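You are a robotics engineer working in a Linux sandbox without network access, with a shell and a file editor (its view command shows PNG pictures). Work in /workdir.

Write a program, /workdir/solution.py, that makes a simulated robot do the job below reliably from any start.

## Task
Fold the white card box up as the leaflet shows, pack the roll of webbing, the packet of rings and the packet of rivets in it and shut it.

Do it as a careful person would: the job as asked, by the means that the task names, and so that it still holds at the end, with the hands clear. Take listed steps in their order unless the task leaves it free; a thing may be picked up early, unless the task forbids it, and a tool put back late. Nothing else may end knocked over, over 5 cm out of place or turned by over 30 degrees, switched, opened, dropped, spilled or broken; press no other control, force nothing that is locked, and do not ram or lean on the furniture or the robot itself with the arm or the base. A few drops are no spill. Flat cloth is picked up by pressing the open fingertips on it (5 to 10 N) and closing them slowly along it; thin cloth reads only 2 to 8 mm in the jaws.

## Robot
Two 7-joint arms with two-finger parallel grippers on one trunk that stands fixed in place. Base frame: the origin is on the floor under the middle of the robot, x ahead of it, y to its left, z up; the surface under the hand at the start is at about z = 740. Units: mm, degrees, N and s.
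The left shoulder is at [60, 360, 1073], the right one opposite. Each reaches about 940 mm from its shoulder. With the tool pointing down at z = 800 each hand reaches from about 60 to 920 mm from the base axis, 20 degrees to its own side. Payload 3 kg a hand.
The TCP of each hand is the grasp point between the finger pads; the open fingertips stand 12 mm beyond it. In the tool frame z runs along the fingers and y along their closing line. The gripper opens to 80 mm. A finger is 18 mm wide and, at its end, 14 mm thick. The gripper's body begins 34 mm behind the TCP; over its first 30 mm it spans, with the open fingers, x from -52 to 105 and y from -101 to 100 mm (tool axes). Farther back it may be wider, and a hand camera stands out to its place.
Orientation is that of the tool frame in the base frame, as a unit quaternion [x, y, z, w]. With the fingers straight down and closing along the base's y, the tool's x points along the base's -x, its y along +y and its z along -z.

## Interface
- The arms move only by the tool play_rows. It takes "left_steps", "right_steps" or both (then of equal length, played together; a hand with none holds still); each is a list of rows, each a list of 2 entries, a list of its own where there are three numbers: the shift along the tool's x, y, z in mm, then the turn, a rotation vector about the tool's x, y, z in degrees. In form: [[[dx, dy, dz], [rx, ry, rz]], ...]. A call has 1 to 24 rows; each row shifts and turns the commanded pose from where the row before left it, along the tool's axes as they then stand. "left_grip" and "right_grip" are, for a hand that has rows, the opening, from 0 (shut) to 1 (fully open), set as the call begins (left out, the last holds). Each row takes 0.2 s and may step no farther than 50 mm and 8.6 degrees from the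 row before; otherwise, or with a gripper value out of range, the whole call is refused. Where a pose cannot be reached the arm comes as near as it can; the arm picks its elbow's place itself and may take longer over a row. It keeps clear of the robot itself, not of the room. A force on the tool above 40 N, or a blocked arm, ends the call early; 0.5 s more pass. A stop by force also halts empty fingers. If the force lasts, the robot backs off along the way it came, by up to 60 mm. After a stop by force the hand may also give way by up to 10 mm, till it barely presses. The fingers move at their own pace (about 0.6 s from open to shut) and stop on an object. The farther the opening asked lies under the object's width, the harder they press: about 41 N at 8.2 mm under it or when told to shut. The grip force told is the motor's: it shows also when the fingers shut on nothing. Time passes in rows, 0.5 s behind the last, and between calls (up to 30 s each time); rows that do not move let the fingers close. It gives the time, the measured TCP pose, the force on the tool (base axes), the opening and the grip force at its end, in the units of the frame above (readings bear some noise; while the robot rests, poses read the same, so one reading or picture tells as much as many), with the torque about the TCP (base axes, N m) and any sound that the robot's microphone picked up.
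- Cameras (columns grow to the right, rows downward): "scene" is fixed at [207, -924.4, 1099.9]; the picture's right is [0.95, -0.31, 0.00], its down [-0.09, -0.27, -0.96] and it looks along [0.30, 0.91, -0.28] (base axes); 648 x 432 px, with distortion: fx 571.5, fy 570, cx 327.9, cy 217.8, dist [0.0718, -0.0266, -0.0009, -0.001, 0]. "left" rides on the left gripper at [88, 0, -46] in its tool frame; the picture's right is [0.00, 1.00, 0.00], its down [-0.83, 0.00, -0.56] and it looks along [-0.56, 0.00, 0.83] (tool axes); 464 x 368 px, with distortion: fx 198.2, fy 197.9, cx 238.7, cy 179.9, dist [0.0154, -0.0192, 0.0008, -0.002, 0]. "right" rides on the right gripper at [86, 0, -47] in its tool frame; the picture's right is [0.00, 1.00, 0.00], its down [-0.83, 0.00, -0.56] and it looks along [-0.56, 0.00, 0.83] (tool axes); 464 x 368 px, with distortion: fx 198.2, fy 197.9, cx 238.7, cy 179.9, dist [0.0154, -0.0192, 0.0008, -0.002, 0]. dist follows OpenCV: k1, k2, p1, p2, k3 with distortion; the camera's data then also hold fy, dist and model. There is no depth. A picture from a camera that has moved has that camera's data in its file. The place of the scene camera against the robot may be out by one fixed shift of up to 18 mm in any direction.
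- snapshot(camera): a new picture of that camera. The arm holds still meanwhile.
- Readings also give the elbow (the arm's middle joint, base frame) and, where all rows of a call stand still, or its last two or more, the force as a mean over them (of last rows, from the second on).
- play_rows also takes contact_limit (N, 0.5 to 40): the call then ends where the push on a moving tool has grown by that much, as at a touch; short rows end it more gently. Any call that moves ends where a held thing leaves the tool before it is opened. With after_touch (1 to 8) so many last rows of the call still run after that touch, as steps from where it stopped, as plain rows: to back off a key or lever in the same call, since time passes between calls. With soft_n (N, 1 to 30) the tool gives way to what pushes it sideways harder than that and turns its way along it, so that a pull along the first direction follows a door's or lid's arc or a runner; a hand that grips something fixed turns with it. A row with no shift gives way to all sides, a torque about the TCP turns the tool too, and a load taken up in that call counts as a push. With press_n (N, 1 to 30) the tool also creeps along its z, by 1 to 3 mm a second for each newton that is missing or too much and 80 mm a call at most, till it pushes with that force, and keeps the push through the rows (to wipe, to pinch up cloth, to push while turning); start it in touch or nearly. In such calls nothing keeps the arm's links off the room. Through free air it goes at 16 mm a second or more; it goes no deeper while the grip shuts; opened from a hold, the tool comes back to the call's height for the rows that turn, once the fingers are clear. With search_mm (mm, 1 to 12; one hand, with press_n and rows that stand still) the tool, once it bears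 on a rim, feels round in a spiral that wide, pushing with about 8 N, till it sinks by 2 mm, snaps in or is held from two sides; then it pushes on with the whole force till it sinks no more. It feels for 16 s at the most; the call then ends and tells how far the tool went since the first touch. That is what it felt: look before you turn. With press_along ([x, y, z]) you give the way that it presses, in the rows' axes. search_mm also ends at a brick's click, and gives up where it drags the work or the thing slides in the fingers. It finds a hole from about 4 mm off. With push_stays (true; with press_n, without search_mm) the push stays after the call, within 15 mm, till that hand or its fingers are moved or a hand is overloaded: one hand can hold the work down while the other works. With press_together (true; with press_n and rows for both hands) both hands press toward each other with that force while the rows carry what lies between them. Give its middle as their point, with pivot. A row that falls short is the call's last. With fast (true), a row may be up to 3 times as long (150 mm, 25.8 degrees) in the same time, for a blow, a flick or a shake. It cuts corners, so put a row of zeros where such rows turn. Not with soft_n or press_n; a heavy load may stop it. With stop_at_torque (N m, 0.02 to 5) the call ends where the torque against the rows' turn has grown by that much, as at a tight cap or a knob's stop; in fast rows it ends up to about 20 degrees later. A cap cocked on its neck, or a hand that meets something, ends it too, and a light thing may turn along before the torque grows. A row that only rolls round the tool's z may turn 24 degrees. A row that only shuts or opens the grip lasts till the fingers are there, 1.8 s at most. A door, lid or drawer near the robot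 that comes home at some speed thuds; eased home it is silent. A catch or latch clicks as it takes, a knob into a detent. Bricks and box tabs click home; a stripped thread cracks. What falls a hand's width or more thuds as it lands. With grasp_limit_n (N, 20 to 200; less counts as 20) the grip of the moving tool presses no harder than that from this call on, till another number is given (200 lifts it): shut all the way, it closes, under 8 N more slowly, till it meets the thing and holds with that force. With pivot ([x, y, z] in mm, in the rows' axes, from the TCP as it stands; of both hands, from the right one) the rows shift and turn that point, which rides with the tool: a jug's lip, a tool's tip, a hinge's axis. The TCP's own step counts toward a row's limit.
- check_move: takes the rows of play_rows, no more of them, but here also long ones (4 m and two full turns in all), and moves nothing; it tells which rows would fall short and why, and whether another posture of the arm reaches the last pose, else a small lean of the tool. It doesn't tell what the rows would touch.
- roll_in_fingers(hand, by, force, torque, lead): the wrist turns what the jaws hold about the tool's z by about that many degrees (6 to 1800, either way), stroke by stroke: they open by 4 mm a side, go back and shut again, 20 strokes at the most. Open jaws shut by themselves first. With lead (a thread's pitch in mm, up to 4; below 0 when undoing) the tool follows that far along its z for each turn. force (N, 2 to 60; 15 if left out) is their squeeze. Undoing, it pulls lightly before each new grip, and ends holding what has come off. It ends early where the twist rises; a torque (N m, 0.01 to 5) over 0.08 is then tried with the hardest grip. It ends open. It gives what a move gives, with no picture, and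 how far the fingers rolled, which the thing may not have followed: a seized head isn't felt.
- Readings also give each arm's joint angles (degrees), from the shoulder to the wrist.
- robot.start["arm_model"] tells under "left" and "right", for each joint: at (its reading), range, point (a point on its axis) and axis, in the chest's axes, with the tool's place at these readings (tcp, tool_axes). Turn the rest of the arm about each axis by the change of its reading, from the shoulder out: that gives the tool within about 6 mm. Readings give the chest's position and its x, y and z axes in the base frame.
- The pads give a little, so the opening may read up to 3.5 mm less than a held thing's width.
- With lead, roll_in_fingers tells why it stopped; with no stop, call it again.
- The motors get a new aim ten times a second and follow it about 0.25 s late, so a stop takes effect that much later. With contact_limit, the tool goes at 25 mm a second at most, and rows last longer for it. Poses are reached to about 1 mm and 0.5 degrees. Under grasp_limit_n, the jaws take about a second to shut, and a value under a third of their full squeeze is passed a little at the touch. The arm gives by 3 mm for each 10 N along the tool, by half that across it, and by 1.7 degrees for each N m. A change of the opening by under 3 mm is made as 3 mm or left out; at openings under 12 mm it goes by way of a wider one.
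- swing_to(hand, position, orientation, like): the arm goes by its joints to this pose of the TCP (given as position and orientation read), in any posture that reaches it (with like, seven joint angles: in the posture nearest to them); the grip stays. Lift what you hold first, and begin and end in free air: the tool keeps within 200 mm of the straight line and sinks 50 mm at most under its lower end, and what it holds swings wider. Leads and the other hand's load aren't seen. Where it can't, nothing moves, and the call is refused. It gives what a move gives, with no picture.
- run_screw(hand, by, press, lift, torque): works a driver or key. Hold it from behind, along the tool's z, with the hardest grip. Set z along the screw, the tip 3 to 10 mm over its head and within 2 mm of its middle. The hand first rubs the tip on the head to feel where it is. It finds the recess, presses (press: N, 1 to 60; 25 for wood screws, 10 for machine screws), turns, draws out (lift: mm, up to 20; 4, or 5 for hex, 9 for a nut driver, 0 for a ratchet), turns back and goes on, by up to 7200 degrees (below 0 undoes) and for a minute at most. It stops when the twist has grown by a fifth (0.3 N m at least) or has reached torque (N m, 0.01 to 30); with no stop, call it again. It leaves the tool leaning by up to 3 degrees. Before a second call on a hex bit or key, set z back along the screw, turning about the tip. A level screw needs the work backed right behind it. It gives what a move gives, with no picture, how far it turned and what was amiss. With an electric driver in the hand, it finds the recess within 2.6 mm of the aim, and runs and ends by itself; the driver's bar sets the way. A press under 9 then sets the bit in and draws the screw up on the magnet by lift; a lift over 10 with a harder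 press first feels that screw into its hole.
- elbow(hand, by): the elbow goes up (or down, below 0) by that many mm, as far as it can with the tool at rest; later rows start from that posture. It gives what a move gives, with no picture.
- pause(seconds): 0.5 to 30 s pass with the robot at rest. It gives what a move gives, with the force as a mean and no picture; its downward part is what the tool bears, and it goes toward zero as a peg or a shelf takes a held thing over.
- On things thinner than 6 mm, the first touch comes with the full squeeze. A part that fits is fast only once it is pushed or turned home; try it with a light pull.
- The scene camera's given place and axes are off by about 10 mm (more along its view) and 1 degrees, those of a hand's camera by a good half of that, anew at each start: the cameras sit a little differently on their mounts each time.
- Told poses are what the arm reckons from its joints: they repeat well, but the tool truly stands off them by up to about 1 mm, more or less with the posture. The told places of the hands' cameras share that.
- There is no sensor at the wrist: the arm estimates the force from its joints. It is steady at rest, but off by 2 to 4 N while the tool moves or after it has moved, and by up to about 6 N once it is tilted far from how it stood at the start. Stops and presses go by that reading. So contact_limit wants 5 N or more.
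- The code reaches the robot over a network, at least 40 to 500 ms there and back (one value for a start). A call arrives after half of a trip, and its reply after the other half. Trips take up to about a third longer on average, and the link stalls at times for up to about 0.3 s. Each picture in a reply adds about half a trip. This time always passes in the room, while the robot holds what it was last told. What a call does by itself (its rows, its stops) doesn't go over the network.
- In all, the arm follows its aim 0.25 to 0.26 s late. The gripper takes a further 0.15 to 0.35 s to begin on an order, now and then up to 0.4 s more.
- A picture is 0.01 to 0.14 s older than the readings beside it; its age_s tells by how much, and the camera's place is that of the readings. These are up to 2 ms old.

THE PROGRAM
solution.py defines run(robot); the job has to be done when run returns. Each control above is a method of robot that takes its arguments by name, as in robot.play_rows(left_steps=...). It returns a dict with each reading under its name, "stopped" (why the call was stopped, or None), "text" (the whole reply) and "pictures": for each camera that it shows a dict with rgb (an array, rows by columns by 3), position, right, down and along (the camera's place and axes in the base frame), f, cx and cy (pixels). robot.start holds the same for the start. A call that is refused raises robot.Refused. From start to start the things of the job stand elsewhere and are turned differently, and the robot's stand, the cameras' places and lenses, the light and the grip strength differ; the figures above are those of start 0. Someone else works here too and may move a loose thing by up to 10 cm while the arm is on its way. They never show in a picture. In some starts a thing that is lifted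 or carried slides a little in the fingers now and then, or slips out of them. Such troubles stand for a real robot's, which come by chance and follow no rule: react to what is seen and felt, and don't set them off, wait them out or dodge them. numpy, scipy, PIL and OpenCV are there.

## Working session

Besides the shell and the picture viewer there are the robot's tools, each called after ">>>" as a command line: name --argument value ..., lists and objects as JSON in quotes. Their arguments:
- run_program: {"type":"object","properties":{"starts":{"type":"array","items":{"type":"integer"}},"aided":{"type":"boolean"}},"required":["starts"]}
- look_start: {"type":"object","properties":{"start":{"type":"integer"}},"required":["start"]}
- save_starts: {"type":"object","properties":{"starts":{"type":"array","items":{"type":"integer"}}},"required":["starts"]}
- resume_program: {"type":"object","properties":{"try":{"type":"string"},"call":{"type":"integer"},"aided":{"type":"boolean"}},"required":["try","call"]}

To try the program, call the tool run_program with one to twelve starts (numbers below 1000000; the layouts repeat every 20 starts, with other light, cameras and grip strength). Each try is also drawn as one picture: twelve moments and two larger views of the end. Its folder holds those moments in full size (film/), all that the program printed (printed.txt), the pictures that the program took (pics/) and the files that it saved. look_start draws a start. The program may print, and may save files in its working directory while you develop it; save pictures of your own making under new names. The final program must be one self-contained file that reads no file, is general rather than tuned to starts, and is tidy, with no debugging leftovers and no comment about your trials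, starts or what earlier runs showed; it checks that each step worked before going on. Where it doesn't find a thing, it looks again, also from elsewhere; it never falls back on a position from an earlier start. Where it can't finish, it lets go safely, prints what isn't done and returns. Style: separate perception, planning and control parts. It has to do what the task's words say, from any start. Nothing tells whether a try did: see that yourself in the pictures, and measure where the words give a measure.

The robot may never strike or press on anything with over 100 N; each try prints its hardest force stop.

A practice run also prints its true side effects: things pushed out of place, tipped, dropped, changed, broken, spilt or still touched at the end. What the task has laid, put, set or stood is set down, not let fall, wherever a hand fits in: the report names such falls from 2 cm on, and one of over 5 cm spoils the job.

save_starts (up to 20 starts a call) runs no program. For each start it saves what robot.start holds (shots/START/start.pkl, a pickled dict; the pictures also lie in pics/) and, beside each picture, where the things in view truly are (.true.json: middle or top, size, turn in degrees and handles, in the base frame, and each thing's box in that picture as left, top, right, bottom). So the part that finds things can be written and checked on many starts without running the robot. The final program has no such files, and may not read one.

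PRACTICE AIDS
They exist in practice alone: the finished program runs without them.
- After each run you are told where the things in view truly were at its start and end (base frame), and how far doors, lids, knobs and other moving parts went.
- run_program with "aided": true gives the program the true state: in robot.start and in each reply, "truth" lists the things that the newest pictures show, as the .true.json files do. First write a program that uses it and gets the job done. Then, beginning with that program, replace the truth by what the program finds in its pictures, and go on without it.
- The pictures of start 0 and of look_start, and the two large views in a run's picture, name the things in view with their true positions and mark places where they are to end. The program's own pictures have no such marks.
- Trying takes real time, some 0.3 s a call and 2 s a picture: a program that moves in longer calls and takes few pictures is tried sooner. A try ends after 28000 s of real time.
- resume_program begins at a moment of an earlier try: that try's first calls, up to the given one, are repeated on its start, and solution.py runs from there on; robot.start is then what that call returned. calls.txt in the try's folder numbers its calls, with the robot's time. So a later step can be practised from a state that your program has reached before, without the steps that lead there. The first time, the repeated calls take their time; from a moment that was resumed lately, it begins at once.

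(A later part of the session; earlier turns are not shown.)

```bash
cd /workdir; for s in 10 9; do echo "=== $s"; sed -n '/== locking/,/== folding the far wing/p' runs/099_start$s/log.txt | sed 's/np.float64//g' | grep -v approach | awk '/latch/{c++; if(c%8>1&&c%8<8&&c%8!=0) next} {print}' | cut -c1-170 | head -48; done
```

```text
=== 10
[209] == locking the front wall
[220] bite inner wall dz 0.32 z 0.9 then 1.1 resisted 3.6
[221]    left 3.7
[233] rolled         fw -0.4 r 2.4 iw 52.1 tab -89.1 44.2 s 89 87 tilt 0 gap 56.0 g 0.1 clicks 0 l lag[2.7 0.4 8.1] F[-0.7  3.6 19.3] r lag[-0.3  0.2  1.8] F[ 1.1 -1.5  2
[241] pinched        fw -0.4 r 2.4 iw 52.1 tab -89.1 44.2 s 89 87 tilt 0 gap 4.1 g 0.1 clicks 0 l lag[2.7 0.3 8.1] F[-0.6  3.4 19. ] r lag[-0.5  0.2  2.3] F[0.8 0.9 1.9]
[245] pinch 8        fw -0.4 r 2.4 iw 52.1 tab -89.1 44.2 s 89 87 tilt 0 gap 8.0 g 0.0 clicks 0 l lag[2.7 0.3 8.1] F[-0.5  3.5 19.1] r lag[-0.2 -0.4  1.6] F[ 2.4 -1.8 -0.
[254] latch 21.0     fw -0.0 r 2.4 iw 52.1 tab -88.8 44.8 s 89 87 tilt 0 gap 7.8 g 0.0 clicks 0 l lag[2.7 0.2 8.1] F[ 0.2  2.7 18.6] r lag[ 2.3  0.8 11.8] F[ 3.2 -0.7 26.
[275] latch 21.0     fw 0.0 r 2.4 iw 52.0 tab -88.8 44.8 s 89 87 tilt 0 gap 7.8 g 0.1 clicks 0 l lag[2.6 0.1 8.1] F[ 0.   2.7 18.5] r lag[ 2.3  0.1 11.8] F[ 1.  -3.1 30.2
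[281] pinch 8        fw -0.0 r 2.4 iw 52.0 tab -88.8 44.8 s 89 87 tilt 0 gap 8.0 g 0.1 clicks 0 l lag[2.6 0.1 8.1] F[-0.7  3.1 19.4] r lag[-1.  -0.1  1.5] F[ 1.1 -1.1  1.
[290] latch 20.0     fw -0.0 r 2.4 iw 52.0 tab -88.8 44.8 s 89 87 tilt 0 gap 8.0 g 0.3 clicks 0 l lag[ 2.6 -0.   8.1] F[-0.1  2.4 18.6] r lag[ 0.9  0.7 10.8] F[ 0.1 -3.3 
[311] latch 20.0     fw 0.0 r 2.4 iw 52.0 tab -88.8 44.8 s 89 87 tilt 0 gap 8.0 g 0.4 clicks 0 l lag[2.7 0.1 8.2] F[-0.1  2.2 18.6] r lag[ 0.9  0.6 10.8] F[ 0.3 -3.4 24. 
[317] pinch 8        fw -0.0 r 2.4 iw 51.9 tab -88.9 44.7 s 89 87 tilt 0 gap 8.0 g 0.0 clicks 0 l lag[2.7 0.1 8.2] F[-0.6  2.4 19.3] r lag[-1.3  0.4  1.2] F[-0.1 -0.9  2.
[326] latch 19.6     fw 0.0 r 2.4 iw 51.9 tab -88.9 44.7 s 89 87 tilt 0 gap 7.8 g 0.1 clicks 0 l lag[ 2.7 -0.   8.2] F[ 0.1  1.8 18.5] r lag[ 0.3  0.8 10.2] F[ 0.  -1.6 2
[348] latch 20.2     fw 0.0 r 2.4 iw 51.9 tab -88.9 44.7 s 89 87 tilt 0 gap 7.8 g 0.0 clicks 0 l lag[ 2.6 -0.1  8.2] F[-0.1  1.8 18.6] r lag[ 0.6  0.8 10.8] F[ 0.3 -1.9 2
[359] inspect t=737 box 460.3 -103.0 -5.1 err 1.3 -1.0 -0.1 | est fw=-5 r=49 iw=7 | true iw=52 r=2
[377] rolled         fw -0.1 r 2.5 iw 54.7 tab -86.8 46.1 s 89 87 tilt 0 gap 55.9 g 0.1 clicks 0 l lag[ 2.5 -1.5  8.1] F[-1.7  1.8 18.2] r lag[-0.1 -0.1  1.6] F[ 1.9 -2.6
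[385] pinched        fw -0.1 r 2.5 iw 54.7 tab -86.8 46.1 s 89 87 tilt 0 gap 5.7 g 0.1 clicks 0 l lag[ 2.5 -1.5  8.1] F[-1.8  1.9 18.3] r lag[-0.7  0.1  1.7] F[ 1.2 -0.7 
[389] pinch 8        fw -0.1 r 2.5 iw 54.7 tab -86.8 46.1 s 89 87 tilt 0 gap 7.6 g 0.0 clicks 0 l lag[ 2.5 -1.5  8.1] F[-1.9  1.9 18.4] r lag[-0.1 -0.7  1.4] F[2.6 0.5 1.
[398] latch 20.2     fw 0.0 r 2.5 iw 54.7 tab -86.7 46.3 s 89 87 tilt 0 gap 7.6 g 0.1 clicks 0 l lag[ 2.5 -1.5  8.1] F[-1.4  1.4 17.9] r lag[ 2.4  0.9 11.4] F[ 4.4  1.1 2
[419] latch 20.2     fw 0.0 r 2.5 iw 54.6 tab -86.8 46.2 s 89 87 tilt 0 gap 7.6 g 0.0 clicks 0 l lag[ 2.5 -1.4  8.1] F[-1.3  1.6 17.9] r lag[ 2.4  0.2 11.4] F[ 2.8 -0.6 2
[425] pinch 8        fw -0.0 r 2.5 iw 54.6 tab -86.8 46.2 s 89 87 tilt 0 gap 7.1 g 0.2 clicks 0 l lag[ 2.6 -1.4  8.1] F[-1.9  1.9 18.6] r lag[ 0.  -0.2  1.6] F[2.2 0.5 0.
[434] latch 20.5     fw 0.0 r 2.5 iw 54.6 tab -86.8 46.2 s 89 87 tilt 0 gap 7.1 g 0.0 clicks 0 l lag[ 2.6 -1.4  8.1] F[-1.3  1.7 17.8] r lag[ 2.   0.8 11.8] F[ 4.3 -0.5 2
[455] latch 20.5     fw 0.0 r 2.5 iw 54.6 tab -86.8 46.2 s 89 87 tilt 0 gap 7.1 g 0.1 clicks 0 l lag[ 2.6 -1.4  8.1] F[-1.3  1.5 17.9] r lag[ 1.8  0.8 11.8] F[ 3.9 -0.4 2
[461] pinch 8        fw -0.0 r 2.5 iw 54.5 tab -86.9 46.2 s 89 87 tilt 0 gap 8.3 g 0.1 clicks 0 l lag[ 2.6 -1.5  8.1] F[-2.1  1.9 18.5] r lag[-1.5 -1.3  0.8] F[-0.4  0.6 
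[470] latch 20.1     fw -0.0 r 2.5 iw 54.5 tab -86.9 46.2 s 89 87 tilt 0 gap 7.8 g 0.1 clicks 0 l lag[ 2.6 -1.5  8.1] F[-1.1  1.4 17.8] r lag[ 0.8  0.6 11.1] F[ 1.6  0.8 
[491] latch 20.1     fw -0.0 r 2.5 iw 54.5 tab -86.9 46.2 s 89 87 tilt 0 gap 8.0 g 0.1 clicks 0 l lag[ 2.6 -1.5  8.1] F[-1.2  1.4 18. ] r lag[ 0.8  0.5 11.1] F[ 1.8  0.8 
[502] inspect t=1004 box 460.0 -101.9 -5.2 err 1.0 -0.9 -0.2 | est fw=-0 r=4 iw=55 | true iw=54
[527] inspect t=1058 box 459.3 -101.0 -5.2 err 1.3 -1.0 -0.2 | est fw=-0 r=4 iw=56 | true iw=56
[545] rolled         fw 0.4 r 2.6 iw 57.3 tab -84.2 48.2 s 89 87 tilt 0 gap 56.0 g 0.1 clicks 0 l lag[ 1.9 -1.4  8.2] F[-1.6  2.3 19.4] r lag[-0.6 -0.5  1.5] F[1.2 0.3 2.
[553] pinched        fw 0.4 r 2.6 iw 57.3 tab -84.2 48.2 s 89 87 tilt 0 gap 4.1 g 0.0 clicks 0 l lag[ 1.9 -1.4  8.2] F[-1.4  2.3 19.5] r lag[ 0.4 -0.3  1.7] F[ 0.9 -0.2  
[557] pinch 8        fw 0.4 r 2.6 iw 57.3 tab -84.2 48.2 s 89 87 tilt 0 gap 8.0 g 0.1 clicks 0 l lag[ 1.9 -1.4  8.2] F[-1.4  2.2 19.3] r lag[-0.1 -0.3  2.1] F[ 1.6 -1.7  
[567] latch 20.5     fw -0.0 r 2.6 iw 57.2 tab -84.7 47.5 s 89 87 tilt 0 gap 8.0 g 0.1 clicks 0 l lag[ 1.9 -1.4  8.2] F[-0.9  1.9 19. ] r lag[ 2.4  0.5 11.5] F[ 2.5 -0.4 
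[588] latch 20.5     fw 0.0 r 2.6 iw 57.2 tab -84.7 47.5 s 89 87 tilt 0 gap 8.0 g 0.1 clicks 0 l lag[ 1.9 -1.4  8.2] F[-1.   1.8 19. ] r lag[ 2.3  0.5 11.5] F[ 2.4 -0.2 2
[594] pinch 8        fw -0.0 r 2.6 iw 57.2 tab -84.7 47.5 s 89 87 tilt 0 gap 8.0 g 0.1 clicks 0 l lag[ 1.9 -1.4  8.2] F[-1.6  2.  19.5] r lag[-1.  -1.1  1.5] F[2.3 0.9 0.
[603] latch 20.3     fw -0.0 r 2.6 iw 57.2 tab -84.7 47.5 s 89 87 tilt 0 gap 8.0 g 0.2 clicks 0 l lag[ 1.9 -1.4  8.2] F[-0.9  1.6 18.9] r lag[ 1.  -0.5 11.2] F[-1.7 -0.4 
[624] latch 20.3     fw -0.0 r 2.6 iw 57.1 tab -84.7 47.5 s 89 87 tilt 0 gap 8.0 g 0.0 clicks 0 l lag[ 2.  -1.4  8.2] F[-0.6  1.8 18.7] r lag[ 1.2 -0.4 11.2] F[-1.3 -0.3 
[630] pinch 8        fw -0.0 r 2.6 iw 57.1 tab -84.7 47.5 s 89 87 tilt 0 gap 8.0 g 0.0 clicks 0 l lag[ 2.  -1.4  8.2] F[-1.4  2.2 19.6] r lag[-1.5 -1.2  1.2] F[ 1.6 -1.1 
[639] latch 20.6     fw -0.0 r 2.6 iw 57.1 tab -84.7 47.5 s 89 87 tilt 0 gap 7.8 g 0.1 clicks 0 l lag[ 2.  -1.4  8.2] F[-0.7  1.6 18.7] r lag[ 0.9 -0.9 11.7] F[ 2.6 -0.9 
[660] latch 20.6     fw -0.0 r 2.6 iw 57.1 tab -84.7 47.5 s 89 87 tilt 0 gap 7.8 g 0.2 clicks 0 l lag[ 1.9 -1.4  8.2] F[-0.5  1.6 18.9] r lag[ 0.9 -0.9 11.7] F[ 2.5 -0.8 
[671] inspect t=1325 box 459.0 -100.6 -5.2 err 1.0 -1.6 -0.2 | est fw=-1 r=6 iw=56 | true 
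=== 9
[237] == locking the front wall
[249] bite inner wall dz 0.44 z 0.5 then 0.5 resisted 3.7
[250]    left 3.5
[262] rolled         fw -0.4 r 3.2 iw 52.5 tab -88.2 45.0 s 89 88 tilt 0 gap 55.6 g 0.1 clicks 0 l lag[2.  0.7 7.7] F[ 2.7  2.8 17.5] r lag[-0.1  0.4  1.6] F[0.5 0.3 2. ]
[270] pinched        fw -0.4 r 3.2 iw 52.5 tab -88.2 45.0 s 89 88 tilt 0 gap 5.2 g 0.0 clicks 0 l lag[1.9 0.6 7.7] F[ 2.3  2.3 17.5] r lag[-0.1  0.1  1.3] F[1.5 1.4 2.1]
[274] pinch 8        fw -0.4 r 3.2 iw 52.5 tab -88.2 45.0 s 89 88 tilt 0 gap 8.4 g 0.0 clicks 0 l lag[1.9 0.5 7.7] F[ 2.6  2.4 17.6] r lag[0.4 0.4 1.6] F[1.  0.7 1.9]
[283] latch 19.9     fw 0.0 r 3.2 iw 52.5 tab -87.9 45.6 s 89 88 tilt 0 gap 8.5 g 0.5 clicks 0 l lag[1.9 0.5 7.7] F[ 3.1  1.8 17. ] r lag[ 2.5  1.6 11. ] F[ 3.3 -1.  27.2
[305] latch 20.5     fw 0.0 r 3.2 iw 52.4 tab -87.9 45.5 s 89 88 tilt 0 gap 8.5 g 0.2 clicks 0 l lag[1.8 0.5 7.7] F[ 2.7  1.9 17. ] r lag[ 2.3  0.5 11.6] F[ 2.7 -3.2 27.7
[311] pinch 8        fw -0.0 r 3.2 iw 52.4 tab -87.9 45.5 s 89 88 tilt 0 gap 8.8 g 0.0 clicks 0 l lag[1.8 0.4 7.7] F[ 2.1  2.  17.5] r lag[-0.5  1.   1. ] F[1.3 1.5 1.7]
[321] latch 20.3     fw 0.0 r 3.2 iw 52.4 tab -87.9 45.5 s 89 88 tilt 0 gap 8.7 g 0.0 clicks 0 l lag[2.  0.2 7.4] F[ 3.3  1.3 17.1] r lag[ 1.7  2.  11.5] F[ 1.5  0.2 29.7
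[342] latch 20.3     fw 0.0 r 3.2 iw 52.4 tab -87.9 45.5 s 89 88 tilt 0 gap 8.7 g 0.1 clicks 0 l lag[1.9 0.2 7.4] F[ 3.2  1.6 17.1] r lag[ 1.4  0.5 11.5] F[ 1.1 -2.1 30.5
[348] pinch 8        fw 0.0 r 3.2 iw 52.4 tab -87.9 45.5 s 89 88 tilt 0 gap 7.6 g 0.0 clicks 0 l lag[1.9 0.1 7.4] F[ 2.2  1.9 17.8] r lag[-1.3  0.9  0.9] F[1.4 0.8 2.4]
[356] latch 19.0     fw 0.0 r 3.2 iw 52.3 tab -88.0 45.5 s 89 88 tilt 0 gap 7.7 g 0.2 clicks 0 l lag[1.9 0.1 7.4] F[ 2.8  1.2 17.1] r lag[ 1.1  2.8 10.1] F[ 2.  -1.2 27.9
[379] latch 20.2     fw 0.0 r 3.2 iw 52.3 tab -88.0 45.5 s 89 88 tilt 0 gap 7.6 g 0.2 clicks 0 l lag[1.9 0.2 7.4] F[ 2.6  1.7 17. ] r lag[ 0.9  0.6 11.2] F[ 0.6 -6.3 31.3
[390] inspect t=868 box 448.0 -101.6 -9.9 err 0.0 2.4 0.1 | est fw=-1 r=4 iw=53 | true iw=52 r=3
[415] inspect t=928 box 447.6 -100.9 -9.9 err -0.4 2.1 0.1 | est fw=1 r=4 iw=55 | true iw=55 fw=2
[440] inspect t=987 box 447.8 -99.8 -10.0 err -0.2 2.2 0.0 | est fw=7 r=5 iw=55 | true fw=8
[458] rolled         fw 80.6 r 13.3 iw 107.8 tab 41.4 39.1 s 89 88 tilt 0 gap 55.6 g 0.1 clicks 0 l lag[ 1.9 -1.   7.7] F[-0.8  1.7 20.7] r lag[-0.2  0.1  3. ] F[1.7 0.2 
[468] pinched        fw 90.6 r 24.5 iw 135.4 tab 21.2 8.8 s 90 90 tilt 0 gap 13.4 g 36.9 clicks 0 l lag[ 2.1 -1.2  7.7] F[ 1.9  0.3 17.9] r lag[0.8 2.  7.4] F[-6.2  4.5 2
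[474] pinch 8        fw 90.6 r 55.1 iw 122.2 tab 8.3 3.4 s 91 91 tilt 0 gap 10.2 g 11.4 clicks 0 l lag[ 2.4 -1.4  7.6] F[ 3.8 -1.5 16.3] r lag[ 2.6 -1.4  6.1] F[ 0.6 -5.7
[480] pinch 7        fw 90.5 r 59.1 iw 120.2 tab 6.7 2.9 s 91 91 tilt 0 gap 9.1 g 10.9 clicks 0 l lag[ 2.3 -1.   7.5] F[ 1.7  0.4 18.5] r lag[ 1.1 -1.2  3.9] F[ 0.1 -3.8 
[484] latch 10.5     fw 90.5 r 61.2 iw 118.3 tab 6.6 2.7 s 91 91 tilt 0 gap 9.1 g 10.2 clicks 0 l lag[ 2.3 -0.9  7.5] F[ 2.1  0.7 17.8] r lag[ 3.  -0.1  9.5] F[-2.2 -6.5 
[520] inspect t=1138 box 448.2 -98.2 -9.7 err 1.2 1.8 0.3 | est fw=89 r=81 iw=100 | true r=78 fs=91 ffe=90 iw=100 fw=90 nfe=90 ns=91
[520] == folding the far wing
```

```bash
cd /workdir; for s in 8; do echo "=== $s"; sed -n '/== locking/,/== folding the far wing/p' runs/099_start$s/log.txt | sed 's/np.float64//g' | awk '/latch/{c++; if(c%8>1&&c%8<8&&c%8!=0) next} {print}' | cut -c1-190 | head -48; done;  for s in 0 1 2 3 16; do echo "=== $s"; sed -n '/== locking/,/== folding the far wing/p' runs/099_start$s/log.txt | sed 's/np.float64//g' | grep -e rolled -e pinch -e latch | sed 's/ s [0-9]* [0-9]* tilt [0-9.]*//; s/l lag.*r lag/r lag/' | cut -c1-150; done
```

```text
=== 8
[187] == locking the front wall
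[191] approach 0.73 [ 0.4 -1.4  0. ] 0.2
[198] bite inner wall dz 0.17 z 0.9 then 1.1 resisted 3.8
[211] inspect t=497 box 533.8 -98.3 -9.8 err 0.8 0.7 0.2 | est fw=1 r=0 iw=-2 | true 
[215] second look {'front wall': 0, 'rim': 3, 'inner wall': 2}
[219] approach 0.7 [1.2 0.3 0. ] 0.2
[226] bite inner wall dz 0.19 z 0.9 then 0.8 resisted 3.2
[227]    left 3.9
[240] rolled         fw 64.0 r 15.8 iw 104.1 tab 29.3 50.5 s 90 90 tilt 0 gap 55.6 g 0.0 clicks 0 l lag[2.9 0.6 7.4] F[ 3.1  5.7 15.3] r lag[-0.6 -0.2  5.2] F[-1.  -3.8  7.1]
[263] inspect t=599 box 543.5 -79.7 -8.6 err 2.5 -0.7 0.4 | est fw=47 r=41 iw=75 | true iw=64 fs=92 r=5 fw=41 ns=92
[267] approach 0.33 [-0.2  0.8  0. ] 0.0
[271] inspect t=616 box 543.2 -79.1 -8.7 err 2.2 -0.1 0.3 | est fw=42 r=16 iw=68 | true 
[282] rolled         fw 78.4 r 13.1 iw 109.2 tab 39.5 39.6 s 92 91 tilt 0 gap 56.0 g 0.1 clicks 0 l lag[ 1.8 -0.4  7.3] F[ 0.6  2.6 15.4] r lag[-0.4  0.3  1.8] F[-2.4 -2.4  3.1]
[292] pinched        fw 90.7 r 25.6 iw 135.7 tab 20.1 8.3 s 92 92 tilt 0 gap 12.6 g 40.8 clicks 0 l lag[ 1.9 -0.5  7.3] F[-1.6  4.4 17.4] r lag[1.  1.8 7.3] F[-5.  -0.6 15.7]
[296] pinch 8        fw 90.5 r 56.7 iw 121.4 tab 7.6 3.2 s 92 92 tilt 0 gap 9.8 g 8.5 clicks 0 l lag[ 2.  -0.6  7.3] F[-1.8  4.7 17.4] r lag[ 2.9 -2.   4.8] F[ 0.4 -5.8 11.2]
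[300] pinch 7        fw 90.6 r 56.7 iw 122.0 tab 7.1 3.2 s 92 92 tilt 0 gap 9.4 g 13.9 clicks 0 l lag[ 2.  -0.7  7.3] F[-1.9  4.4 17.7] r lag[ 1.7 -0.6  3.1] F[-1.  -4.1  8. ]
[307] latch 14.2     fw 90.5 r 60.9 iw 118.6 tab 6.6 2.7 s 92 92 tilt 0 gap 9.1 g 13.3 clicks 0 l lag[ 2.  -0.7  7.3] F[-1.1  4.2 17.1] r lag[ 4.6 -0.  12.7] F[-0.1 -4.  26.8]
[335] latch 19.1     fw 89.9 r 70.3 iw 109.8 tab 6.5 1.8 s 92 92 tilt 0 gap 9.1 g 13.6 clicks 0 l lag[ 2.2 -0.5  7.3] F[-0.2  3.9 16.6] r lag[ 5.7 -0.3 16.7] F[-0.6 -5.3 36.4]
[341] pinch 8        fw 90.5 r 60.7 iw 118.8 tab 6.6 2.8 s 92 92 tilt 0 gap 8.8 g 24.7 clicks 0 l lag[ 2.3 -0.3  7.3] F[-1.4  4.5 17.2] r lag[ 1.7 -1.4  3.2] F[-0.5 -5.1  6.3]
[349] latch 15.1     fw 90.4 r 62.2 iw 117.4 tab 6.6 2.6 s 92 92 tilt 0 gap 8.8 g 24.7 clicks 0 l lag[ 2.2 -0.5  7.3] F[ 1.   3.2 16.5] r lag[ 4.7  0.6 13.9] F[-1.1 -3.9 28.5]
[378] latch 19.9     fw 90.0 r 69.3 iw 110.7 tab 6.5 1.9 s 92 92 tilt 0 gap 9.1 g 25.3 clicks 0 l lag[ 2.2 -0.3  7.3] F[ 1.5  3.4 15.9] r lag[ 5.7  0.  17.9] F[-1.6 -5.6 38.8]
[384] pinch 8        fw 90.5 r 60.9 iw 118.7 tab 6.5 2.7 s 92 92 tilt 0 gap 8.8 g 25.6 clicks 0 l lag[ 2.3 -0.3  7.3] F[-0.4  3.9 17.2] r lag[ 1.9 -1.4  2.7] F[-1.5 -2.4  5.4]
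[391] latch 14.2     fw 90.4 r 61.6 iw 118.0 tab 6.5 2.7 s 92 92 tilt 0 gap 8.8 g 26.6 clicks 0 l lag[ 2.3 -0.4  7.3] F[ 0.6  3.6 16.5] r lag[ 4.6  0.4 12.7] F[-1.5 -2.8 27. ]
[419] latch 18.9     fw 90.0 r 68.9 iw 111.1 tab 6.5 1.9 s 92 92 tilt 0 gap 9.1 g 26.7 clicks 0 l lag[ 2.2 -0.4  7.3] F[ 1.   2.9 16. ] r lag[ 5.6  0.1 16.7] F[-1.7 -4.5 36.1]
[434] inspect t=911 box 541.9 -78.1 -8.8 err 0.9 -0.1 0.2 | est fw=52 r=44 iw=75 | true iw=80 r=40 fw=52
=== 0
[208] rolled         fw 90.5 r 16.8 iw 100.0 tab 49.6 34.8 gap 55.6 g 0.1 clicks 0 r lag[0.4 0.9 5.1] F[-3.4 -0.6  7.9]
[216] pinched        fw 90.5 r 31.6 iw 130.9 tab 19.7 7.6 gap 12.2 g 41.3 clicks 0 r lag[0.7 2.3 9.6] F[-6.2  0.2 19.2]
[220] pinch 8        fw 90.5 r 56.8 iw 121.4 tab 7.5 3.2 gap 9.6 g 10.7 clicks 0 r lag[ 1.2 -1.4  5.7] F[ 1.4 -5.2 10.2]
[229] latch 15.9     fw 89.6 r 80.9 iw 99.5 tab 6.5 0.6 gap 9.4 g 9.6 clicks 2 r lag[ 3.3  0.4 12.5] F[-0.2 -2.1 27.9]
=== 1
[282] rolled         fw 90.4 r 13.9 iw 105.3 tab 48.2 33.0 gap 55.7 g 0.1 clicks 0 r lag[0.1 1.6 3.9] F[-2.8 -1.   6.9]
[290] pinched        fw 90.5 r 34.1 iw 129.3 tab 19.1 7.2 gap 11.8 g 41.2 clicks 0 r lag[0.9 2.  9.6] F[-6.1  0.1 21.9]
[294] pinch 8        fw 90.5 r 58.7 iw 120.2 tab 7.0 3.0 gap 9.3 g 8.1 clicks 0 r lag[ 1.9 -1.1  6.3] F[ 0.9 -6.2 10.7]
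[300] latch 14.7     fw 89.9 r 73.0 iw 107.2 tab 6.5 1.5 gap 9.3 g 8.6 clicks 0 r lag[ 3.9 -0.1 12.3] F[ 0.4 -4.6 26.1]
[305] latch 16.9     fw 89.6 r 80.3 iw 100.1 tab 6.5 0.6 gap 9.3 g 8.5 clicks 2 r lag[ 4.4  0.3 13.5] F[ 1.6 -4.1 30.7]
=== 2
[214] rolled         fw 82.5 r 15.8 iw 104.4 tab 43.2 38.4 gap 55.8 g 0.0 clicks 0 r lag[0.4 0.5 5. ] F[ 1.9 -1.4  5. ]
[222] pinched        fw 90.5 r 19.8 iw 136.1 tab 24.1 10.4 gap 13.7 g 22.9 clicks 0 r lag[2.  6.1 8.9] F[ 1.  13.7 14.3]
[226] pinch 8        fw 90.5 r 58.1 iw 120.9 tab 6.9 3.0 gap 9.4 g 7.4 clicks 0 r lag[2.1 1.9 8. ] F[ 4.9  4.4 11.9]
[234] latch 16.0     fw 90.3 r 63.7 iw 116.0 tab 6.6 2.5 gap 9.4 g 7.8 clicks 0 r lag[ 3.8  1.7 14.1] F[ 3.1  1.1 28.2]
[237] latch 16.0     fw 90.1 r 67.1 iw 112.8 tab 6.5 2.1 gap 9.4 g 7.8 clicks 0 r lag[ 3.3  0.1 13.8] F[ 1.7 -2.4 29.7]
[243] latch 17.8     fw 89.8 r 75.3 iw 104.9 tab 6.6 1.2 gap 9.4 g 8.8 clicks 0 r lag[ 4.2  0.5 15. ] F[ 2.2 -4.3 30.9]
[247] latch 19.0     fw 89.6 r 80.3 iw 99.9 tab 6.7 0.6 gap 9.8 g 8.6 clicks 2 r lag[ 3.9 -0.4 15.7] F[ 1.9 -4.2 32.5]
=== 3
[205] rolled         fw 90.5 r 15.5 iw 102.8 tab 48.8 33.6 gap 55.9 g 0.0 clicks 0 r lag[-0.2  1.1  4.8] F[-2.1 -1.2 10.1]
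[215] pinched        fw 90.5 r 33.8 iw 130.2 tab 18.6 7.1 gap 12.7 g 27.9 clicks 0 r lag[0.7 3.2 6.3] F[-2.3  4.1 14.4]
[221] pinch 8        fw 90.6 r 55.5 iw 122.1 tab 8.0 3.3 gap 10.1 g 12.4 clicks 0 r lag[ 2.3 -0.9  5.7] F[ 2.2 -7.  13.8]
[225] pinch 7        fw 90.5 r 58.1 iw 121.0 tab 6.8 3.0 gap 9.1 g 12.5 clicks 0 r lag[ 1.  -1.2  2.9] F[-1.6 -4.7  8.2]
[233] latch 13.8     fw 90.0 r 71.2 iw 108.9 tab 6.5 1.7 gap 9.3 g 12.9 clicks 0 r lag[ 3.9  0.4 11.4] F[-1.6 -3.8 25.7]
[237] latch 14.4     fw 89.8 r 80.1 iw 100.3 tab 6.5 0.6 gap 9.3 g 13.8 clicks 2 r lag[ 4.   0.4 11.1] F[-1.1 -3.5 28.3]
=== 16
[226] rolled         fw 89.5 r 13.4 iw 106.8 tab 47.2 33.0 gap 55.7 g 0.0 clicks 0 r lag[0.  1.  3.6] F[ 1.2 -0.9  6.2]
[234] pinched        fw 90.5 r 24.6 iw 133.1 tab 23.1 9.5 gap 14.2 g 27.0 clicks 0 r lag[0.3 2.3 7.3] F[-0.6  0.7 15.8]
[238] pinch 8        fw 90.6 r 52.6 iw 123.3 tab 9.4 3.7 gap 11.0 g 12.3 clicks 0 r lag[ 1.9 -1.4  6. ] F[ 5.4 -6.1 11.8]
[242] pinch 7        fw 90.6 r 56.7 iw 121.7 tab 7.3 3.2 gap 9.6 g 10.9 clicks 0 r lag[ 0.5 -1.2  3.3] F[ 2.8 -3.9  3.1]
[249] latch 15.1     fw 89.6 r 80.7 iw 99.7 tab 6.5 0.6 gap 9.4 g 8.7 clicks 2 r lag[ 2.7  0.6 11.5] F[ 1.8 -0.3 24.3]
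```

```bash
cd /workdir; for d in runs/099_start{0,1,2,3,16,9,8} runs/09[0-7]*; do echo "$d $(grep -e rolled -e pinch -e latch $d/log.txt | sed -E 's/.*\] ([a-z]+).* r ([-0-9.]+) iw.* s ([0-9]+) ([0-9]+) .*clicks ([0-9]).*F\[ *[-0-9.]+ +[-0-9.]+ +([-0-9.]+) *\]$/\1:r\2,s\3\/\4,F\6/; s/rolled/R/; s/pinched/P/; s/pinch/p/; s/latch/L/' | tail -14 | tr '\n' ' ' | cut -c1-330)"; done; grep -e 'inspect.*[fn]s=' runs/099_start{0,2,8,9}/log.txt | sed 's/box.*| est/est/' | cut -c1-150
```

```text
runs/099_start0 R:r16.8,s89/87,F7.9 P:r31.6,s90/88,F19.2 p:r56.8,s90/89,F10.2 L:r80.9,s90/89,F27.9 
runs/099_start1 R:r13.9,s88/87,F6.9 P:r34.1,s88/88,F21.9 p:r58.7,s89/89,F10.7 L:r73.0,s89/89,F26.1 L:r80.3,s89/89,F30.7 
runs/099_start2 R:r15.8,s88/87,F5. P:r19.8,s90/90,F14.3 p:r58.1,s90/90,F11.9 L:r63.7,s90/90,F28.2 L:r67.1,s90/90,F29.7 L:r75.3,s90/90,F30.9 L:r80.3,s90/90,F32.5 
runs/099_start3 R:r15.5,s89/87,F10.1 P:r33.8,s90/89,F14.4 p:r55.5,s90/90,F13.8 p:r58.1,s90/90,F8.2 L:r71.2,s90/90,F25.7 L:r80.1,s90/90,F28.3 
runs/099_start16 R:r13.4,s89/87,F6.2 P:r24.6,s89/89,F15.8 p:r52.6,s90/90,F11.8 p:r56.7,s90/90,F3.1 L:r80.7,s90/90,F24.3 
runs/099_start9 L:r3.2,s89/88,F31.3 L:r3.2,s89/88,F31.3 L:r3.2,s89/88,F31.3 L:r3.2,s89/88,F31.3 R:r13.3,s89/88,F5.8 P:r24.5,s90/90,F23. p:r55.1,s91/91,F16.5 p:r59.1,s91/91,F11.6 L:r61.2,s91/91,F28.1 L:r63.5,s91/91,F28.4 L:r66.8,s91/91,F31.9 L:r69.9,s91/91,F32.4 L:r75.9,s91/91,F32.1 L:r80.2,s91/91,F34.3 
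runs/099_start8 L:r65.6,s92/92,F33.8 L:r66.8,s92/92,F32.5 L:r68.0,s92/92,F34.5 L:r68.7,s92/92,F34.1 L:r69.3,s92/92,F38.8 p:r60.9,s92/92,F5.4 L:r61.6,s92/92,F27. L:r62.4,s92/92,F29.5 L:r63.8,s92/92,F32.3 L:r65.2,s92/92,F33. L:r66.4,s92/92,F33.2 L:r67.8,s92/92,F35.8 L:r68.5,s92/92,F36.6 L:r68.9,s92/92,F36.1 
runs/090_start0 L:r1.8,s89/88,F27.7 L:r1.8,s89/88,F27.6 L:r1.8,s89/88,F27.6 L:r1.8,s89/88,F27.6 L:r1.8,s89/88,F27.7 L:r1.8,s89/88,F27.4 L:r1.8,s89/88,F26.1 L:r1.8,s89/88,F26.4 L:r1.8,s89/88,F26.3 L:r1.8,s89/88,F26.4 L:r1.9,s89/88,F26.2 L:r1.9,s89/88,F26.3 L:r1.9,s89/88,F26.1 L:r1.9,s89/88,F26.2 
runs/090_start1 R:r13.7,s88/87,F4.3 L:r57.3,s89/89,F27.6 L:r61.8,s89/89,F30.4 L:r67.0,s89/89,F32.6 L:r71.3,s89/89,F32.2 L:r76.5,s89/89,F32.9 L:r80.4,s89/89,F36.8 
runs/090_start19 R:r16.9,s86/86,F7.4 L:r58.4,s89/89,F26. L:r60.9,s89/89,F29.3 L:r62.3,s89/89,F32.4 L:r65.9,s89/89,F34.1 L:r68.5,s89/89,F33.3 L:r74.1,s89/89,F35.1 L:r78.0,s89/89,F34.2 L:r80.2,s89/89,F33.5 
runs/090_start5 R:r13.2,s90/87,F5.5 L:r49.3,s90/89,F29. L:r63.0,s90/90,F26.1 L:r69.5,s90/90,F32.6 L:r69.5,s90/90,F34.5 L:r69.5,s90/90,F35.1 L:r69.5,s90/90,F36.2 L:r69.5,s90/90,F35.6 L:r69.5,s90/90,F36. L:r71.8,s90/90,F29.5 L:r70.9,s90/90,F29.6 L:r70.3,s90/90,F29.8 L:r80.5,s90/90,F32.9 
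runs/091_start0 
runs/092_start0 
runs/093_start0 
runs/094_start0 
runs/095_start0 
runs/096_start5 R:r33.5,s90/89,F-2.7 P:r54.5,s90/89,F2.1 L:r69.9,s90/89,F28.9 L:r69.7,s90/89,F32.8 L:r69.6,s90/89,F32.1 L:r69.5,s90/89,F34. L:r80.5,s90/89,F30.3 
runs/097_start5 R:r10.7,s90/87,F4. P:r25.3,s90/89,F14.5 p:r55.3,s90/90,F11.4 p:r55.9,s90/90,F8.1 p:r58.1,s90/90,F5.6 L:r64.1,s91/90,F29.4 L:r68.1,s91/90,F30.2 L:r74.6,s91/90,F31.5 L:r80.6,s91/90,F35.1 
runs/099_start0/log.txt:[76] inspect t=176 est ns=92 nfe=-31 nbe=-27 | true ns=92 nbe=-26
runs/099_start0/log.txt:[111] inspect t=285 est fs=91 ffe=-27 fbe=-35 | true fs=92 ffe=-25 fbe=-29 ns=90 nfe=-31
runs/099_start0/log.txt:[129] inspect t=334 est fs=89 ffe=88 | true fs=89 ffe=89
runs/099_start0/log.txt:[148] inspect t=384 est fs=87 fbe=89 | true fs=87 fbe=89
runs/099_start0/log.txt:[166] inspect t=431 est ns=89 nfe=88 | true nfe=89
runs/099_start0/log.txt:[184] inspect t=477 est ns=89 nbe=89 | true nbe=89
runs/099_start0/log.txt:[239] inspect t=598 est fw=89 r=81 iw=100 | true r=80 fs=89 iw=100 fw=90
runs/099_start2/log.txt:[79] inspect t=161 est ns=91 nfe=-24 nbe=-31 | true ns=92 nfe=-25 nbe=-30
runs/099_start2/log.txt:[114] inspect t=259 est fs=91 ffe=-26 fbe=-29 | true fs=92 ffe=-25 fbe=-29 ns=90
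runs/099_start2/log.txt:[132] inspect t=301 est fs=87 ffe=87 | true fs=88 ffe=88
runs/099_start2/log.txt:[151] inspect t=344 est fs=86 fbe=89 | true fbe=88
runs/099_start2/log.txt:[169] inspect t=383 est ns=88 nfe=87 | true nfe=88 ns=88
runs/099_start2/log.txt:[187] inspect t=424 est ns=88 nbe=87 | true nbe=87
runs/099_start2/log.txt:[261] inspect t=550 est fw=90 r=80 iw=100 | true r=79 fs=90 ffe=90 iw=100 fw=90 nfe=90 ns=90
runs/099_start8/log.txt:[68] inspect t=158 est ns=91 nfe=-30 nbe=-26 | true ns=92 nbe=-26 nfe=-30
runs/099_start8/log.txt:[105] inspect t=264 est fs=91 ffe=-26 fbe=-32 | true fs=92 ffe=-25 fbe=-29 ns=90
runs/099_start8/log.txt:[123] inspect t=309 est fs=87 ffe=88 | true fs=88 ffe=88
runs/099_start8/log.txt:[142] inspect t=354 est fs=87 fbe=89 | true fbe=88
runs/099_start8/log.txt:[169] inspect t=415 est ns=88 nfe=87 | true nfe=88 ns=88
runs/099_start8/log.txt:[187] inspect t=456 est ns=89 nbe=89 | true nbe=88
runs/099_start8/log.txt:[263] inspect t=599 est fw=47 r=41 iw=75 | true iw=64 fs=92 r=5 fw=41 ns=92
runs/099_start9/log.txt:[120] inspect t=238 est ns=92 nfe=-24 nbe=-33 | true ns=92 nfe=-25
runs/099_start9/log.txt:[155] inspect t=344 est fs=91 ffe=-26 fbe=-35 | true fs=92 ffe=-25 fbe=-30 ns=90 nbe=-30
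runs/099_start9/log.txt:[173] inspect t=390 est fs=87 ffe=87 | true fs=87 ffe=89
runs/099_start9/log.txt:[192] inspect t=438 est fs=88 fbe=89 | true fbe=88
runs/099_start9/log.txt:[219] inspect t=504 est ns=90 nfe=87 | true nfe=88
runs/099_start9/log.txt:[237] inspect t=547 est ns=89 nbe=90 | true nbe=89
runs/099_start9/log.txt:[520] inspect t=1138 est fw=89 r=81 iw=100 | true r=78 fs=91 ffe=90 iw=100 fw=90 nfe=90 ns=91
```

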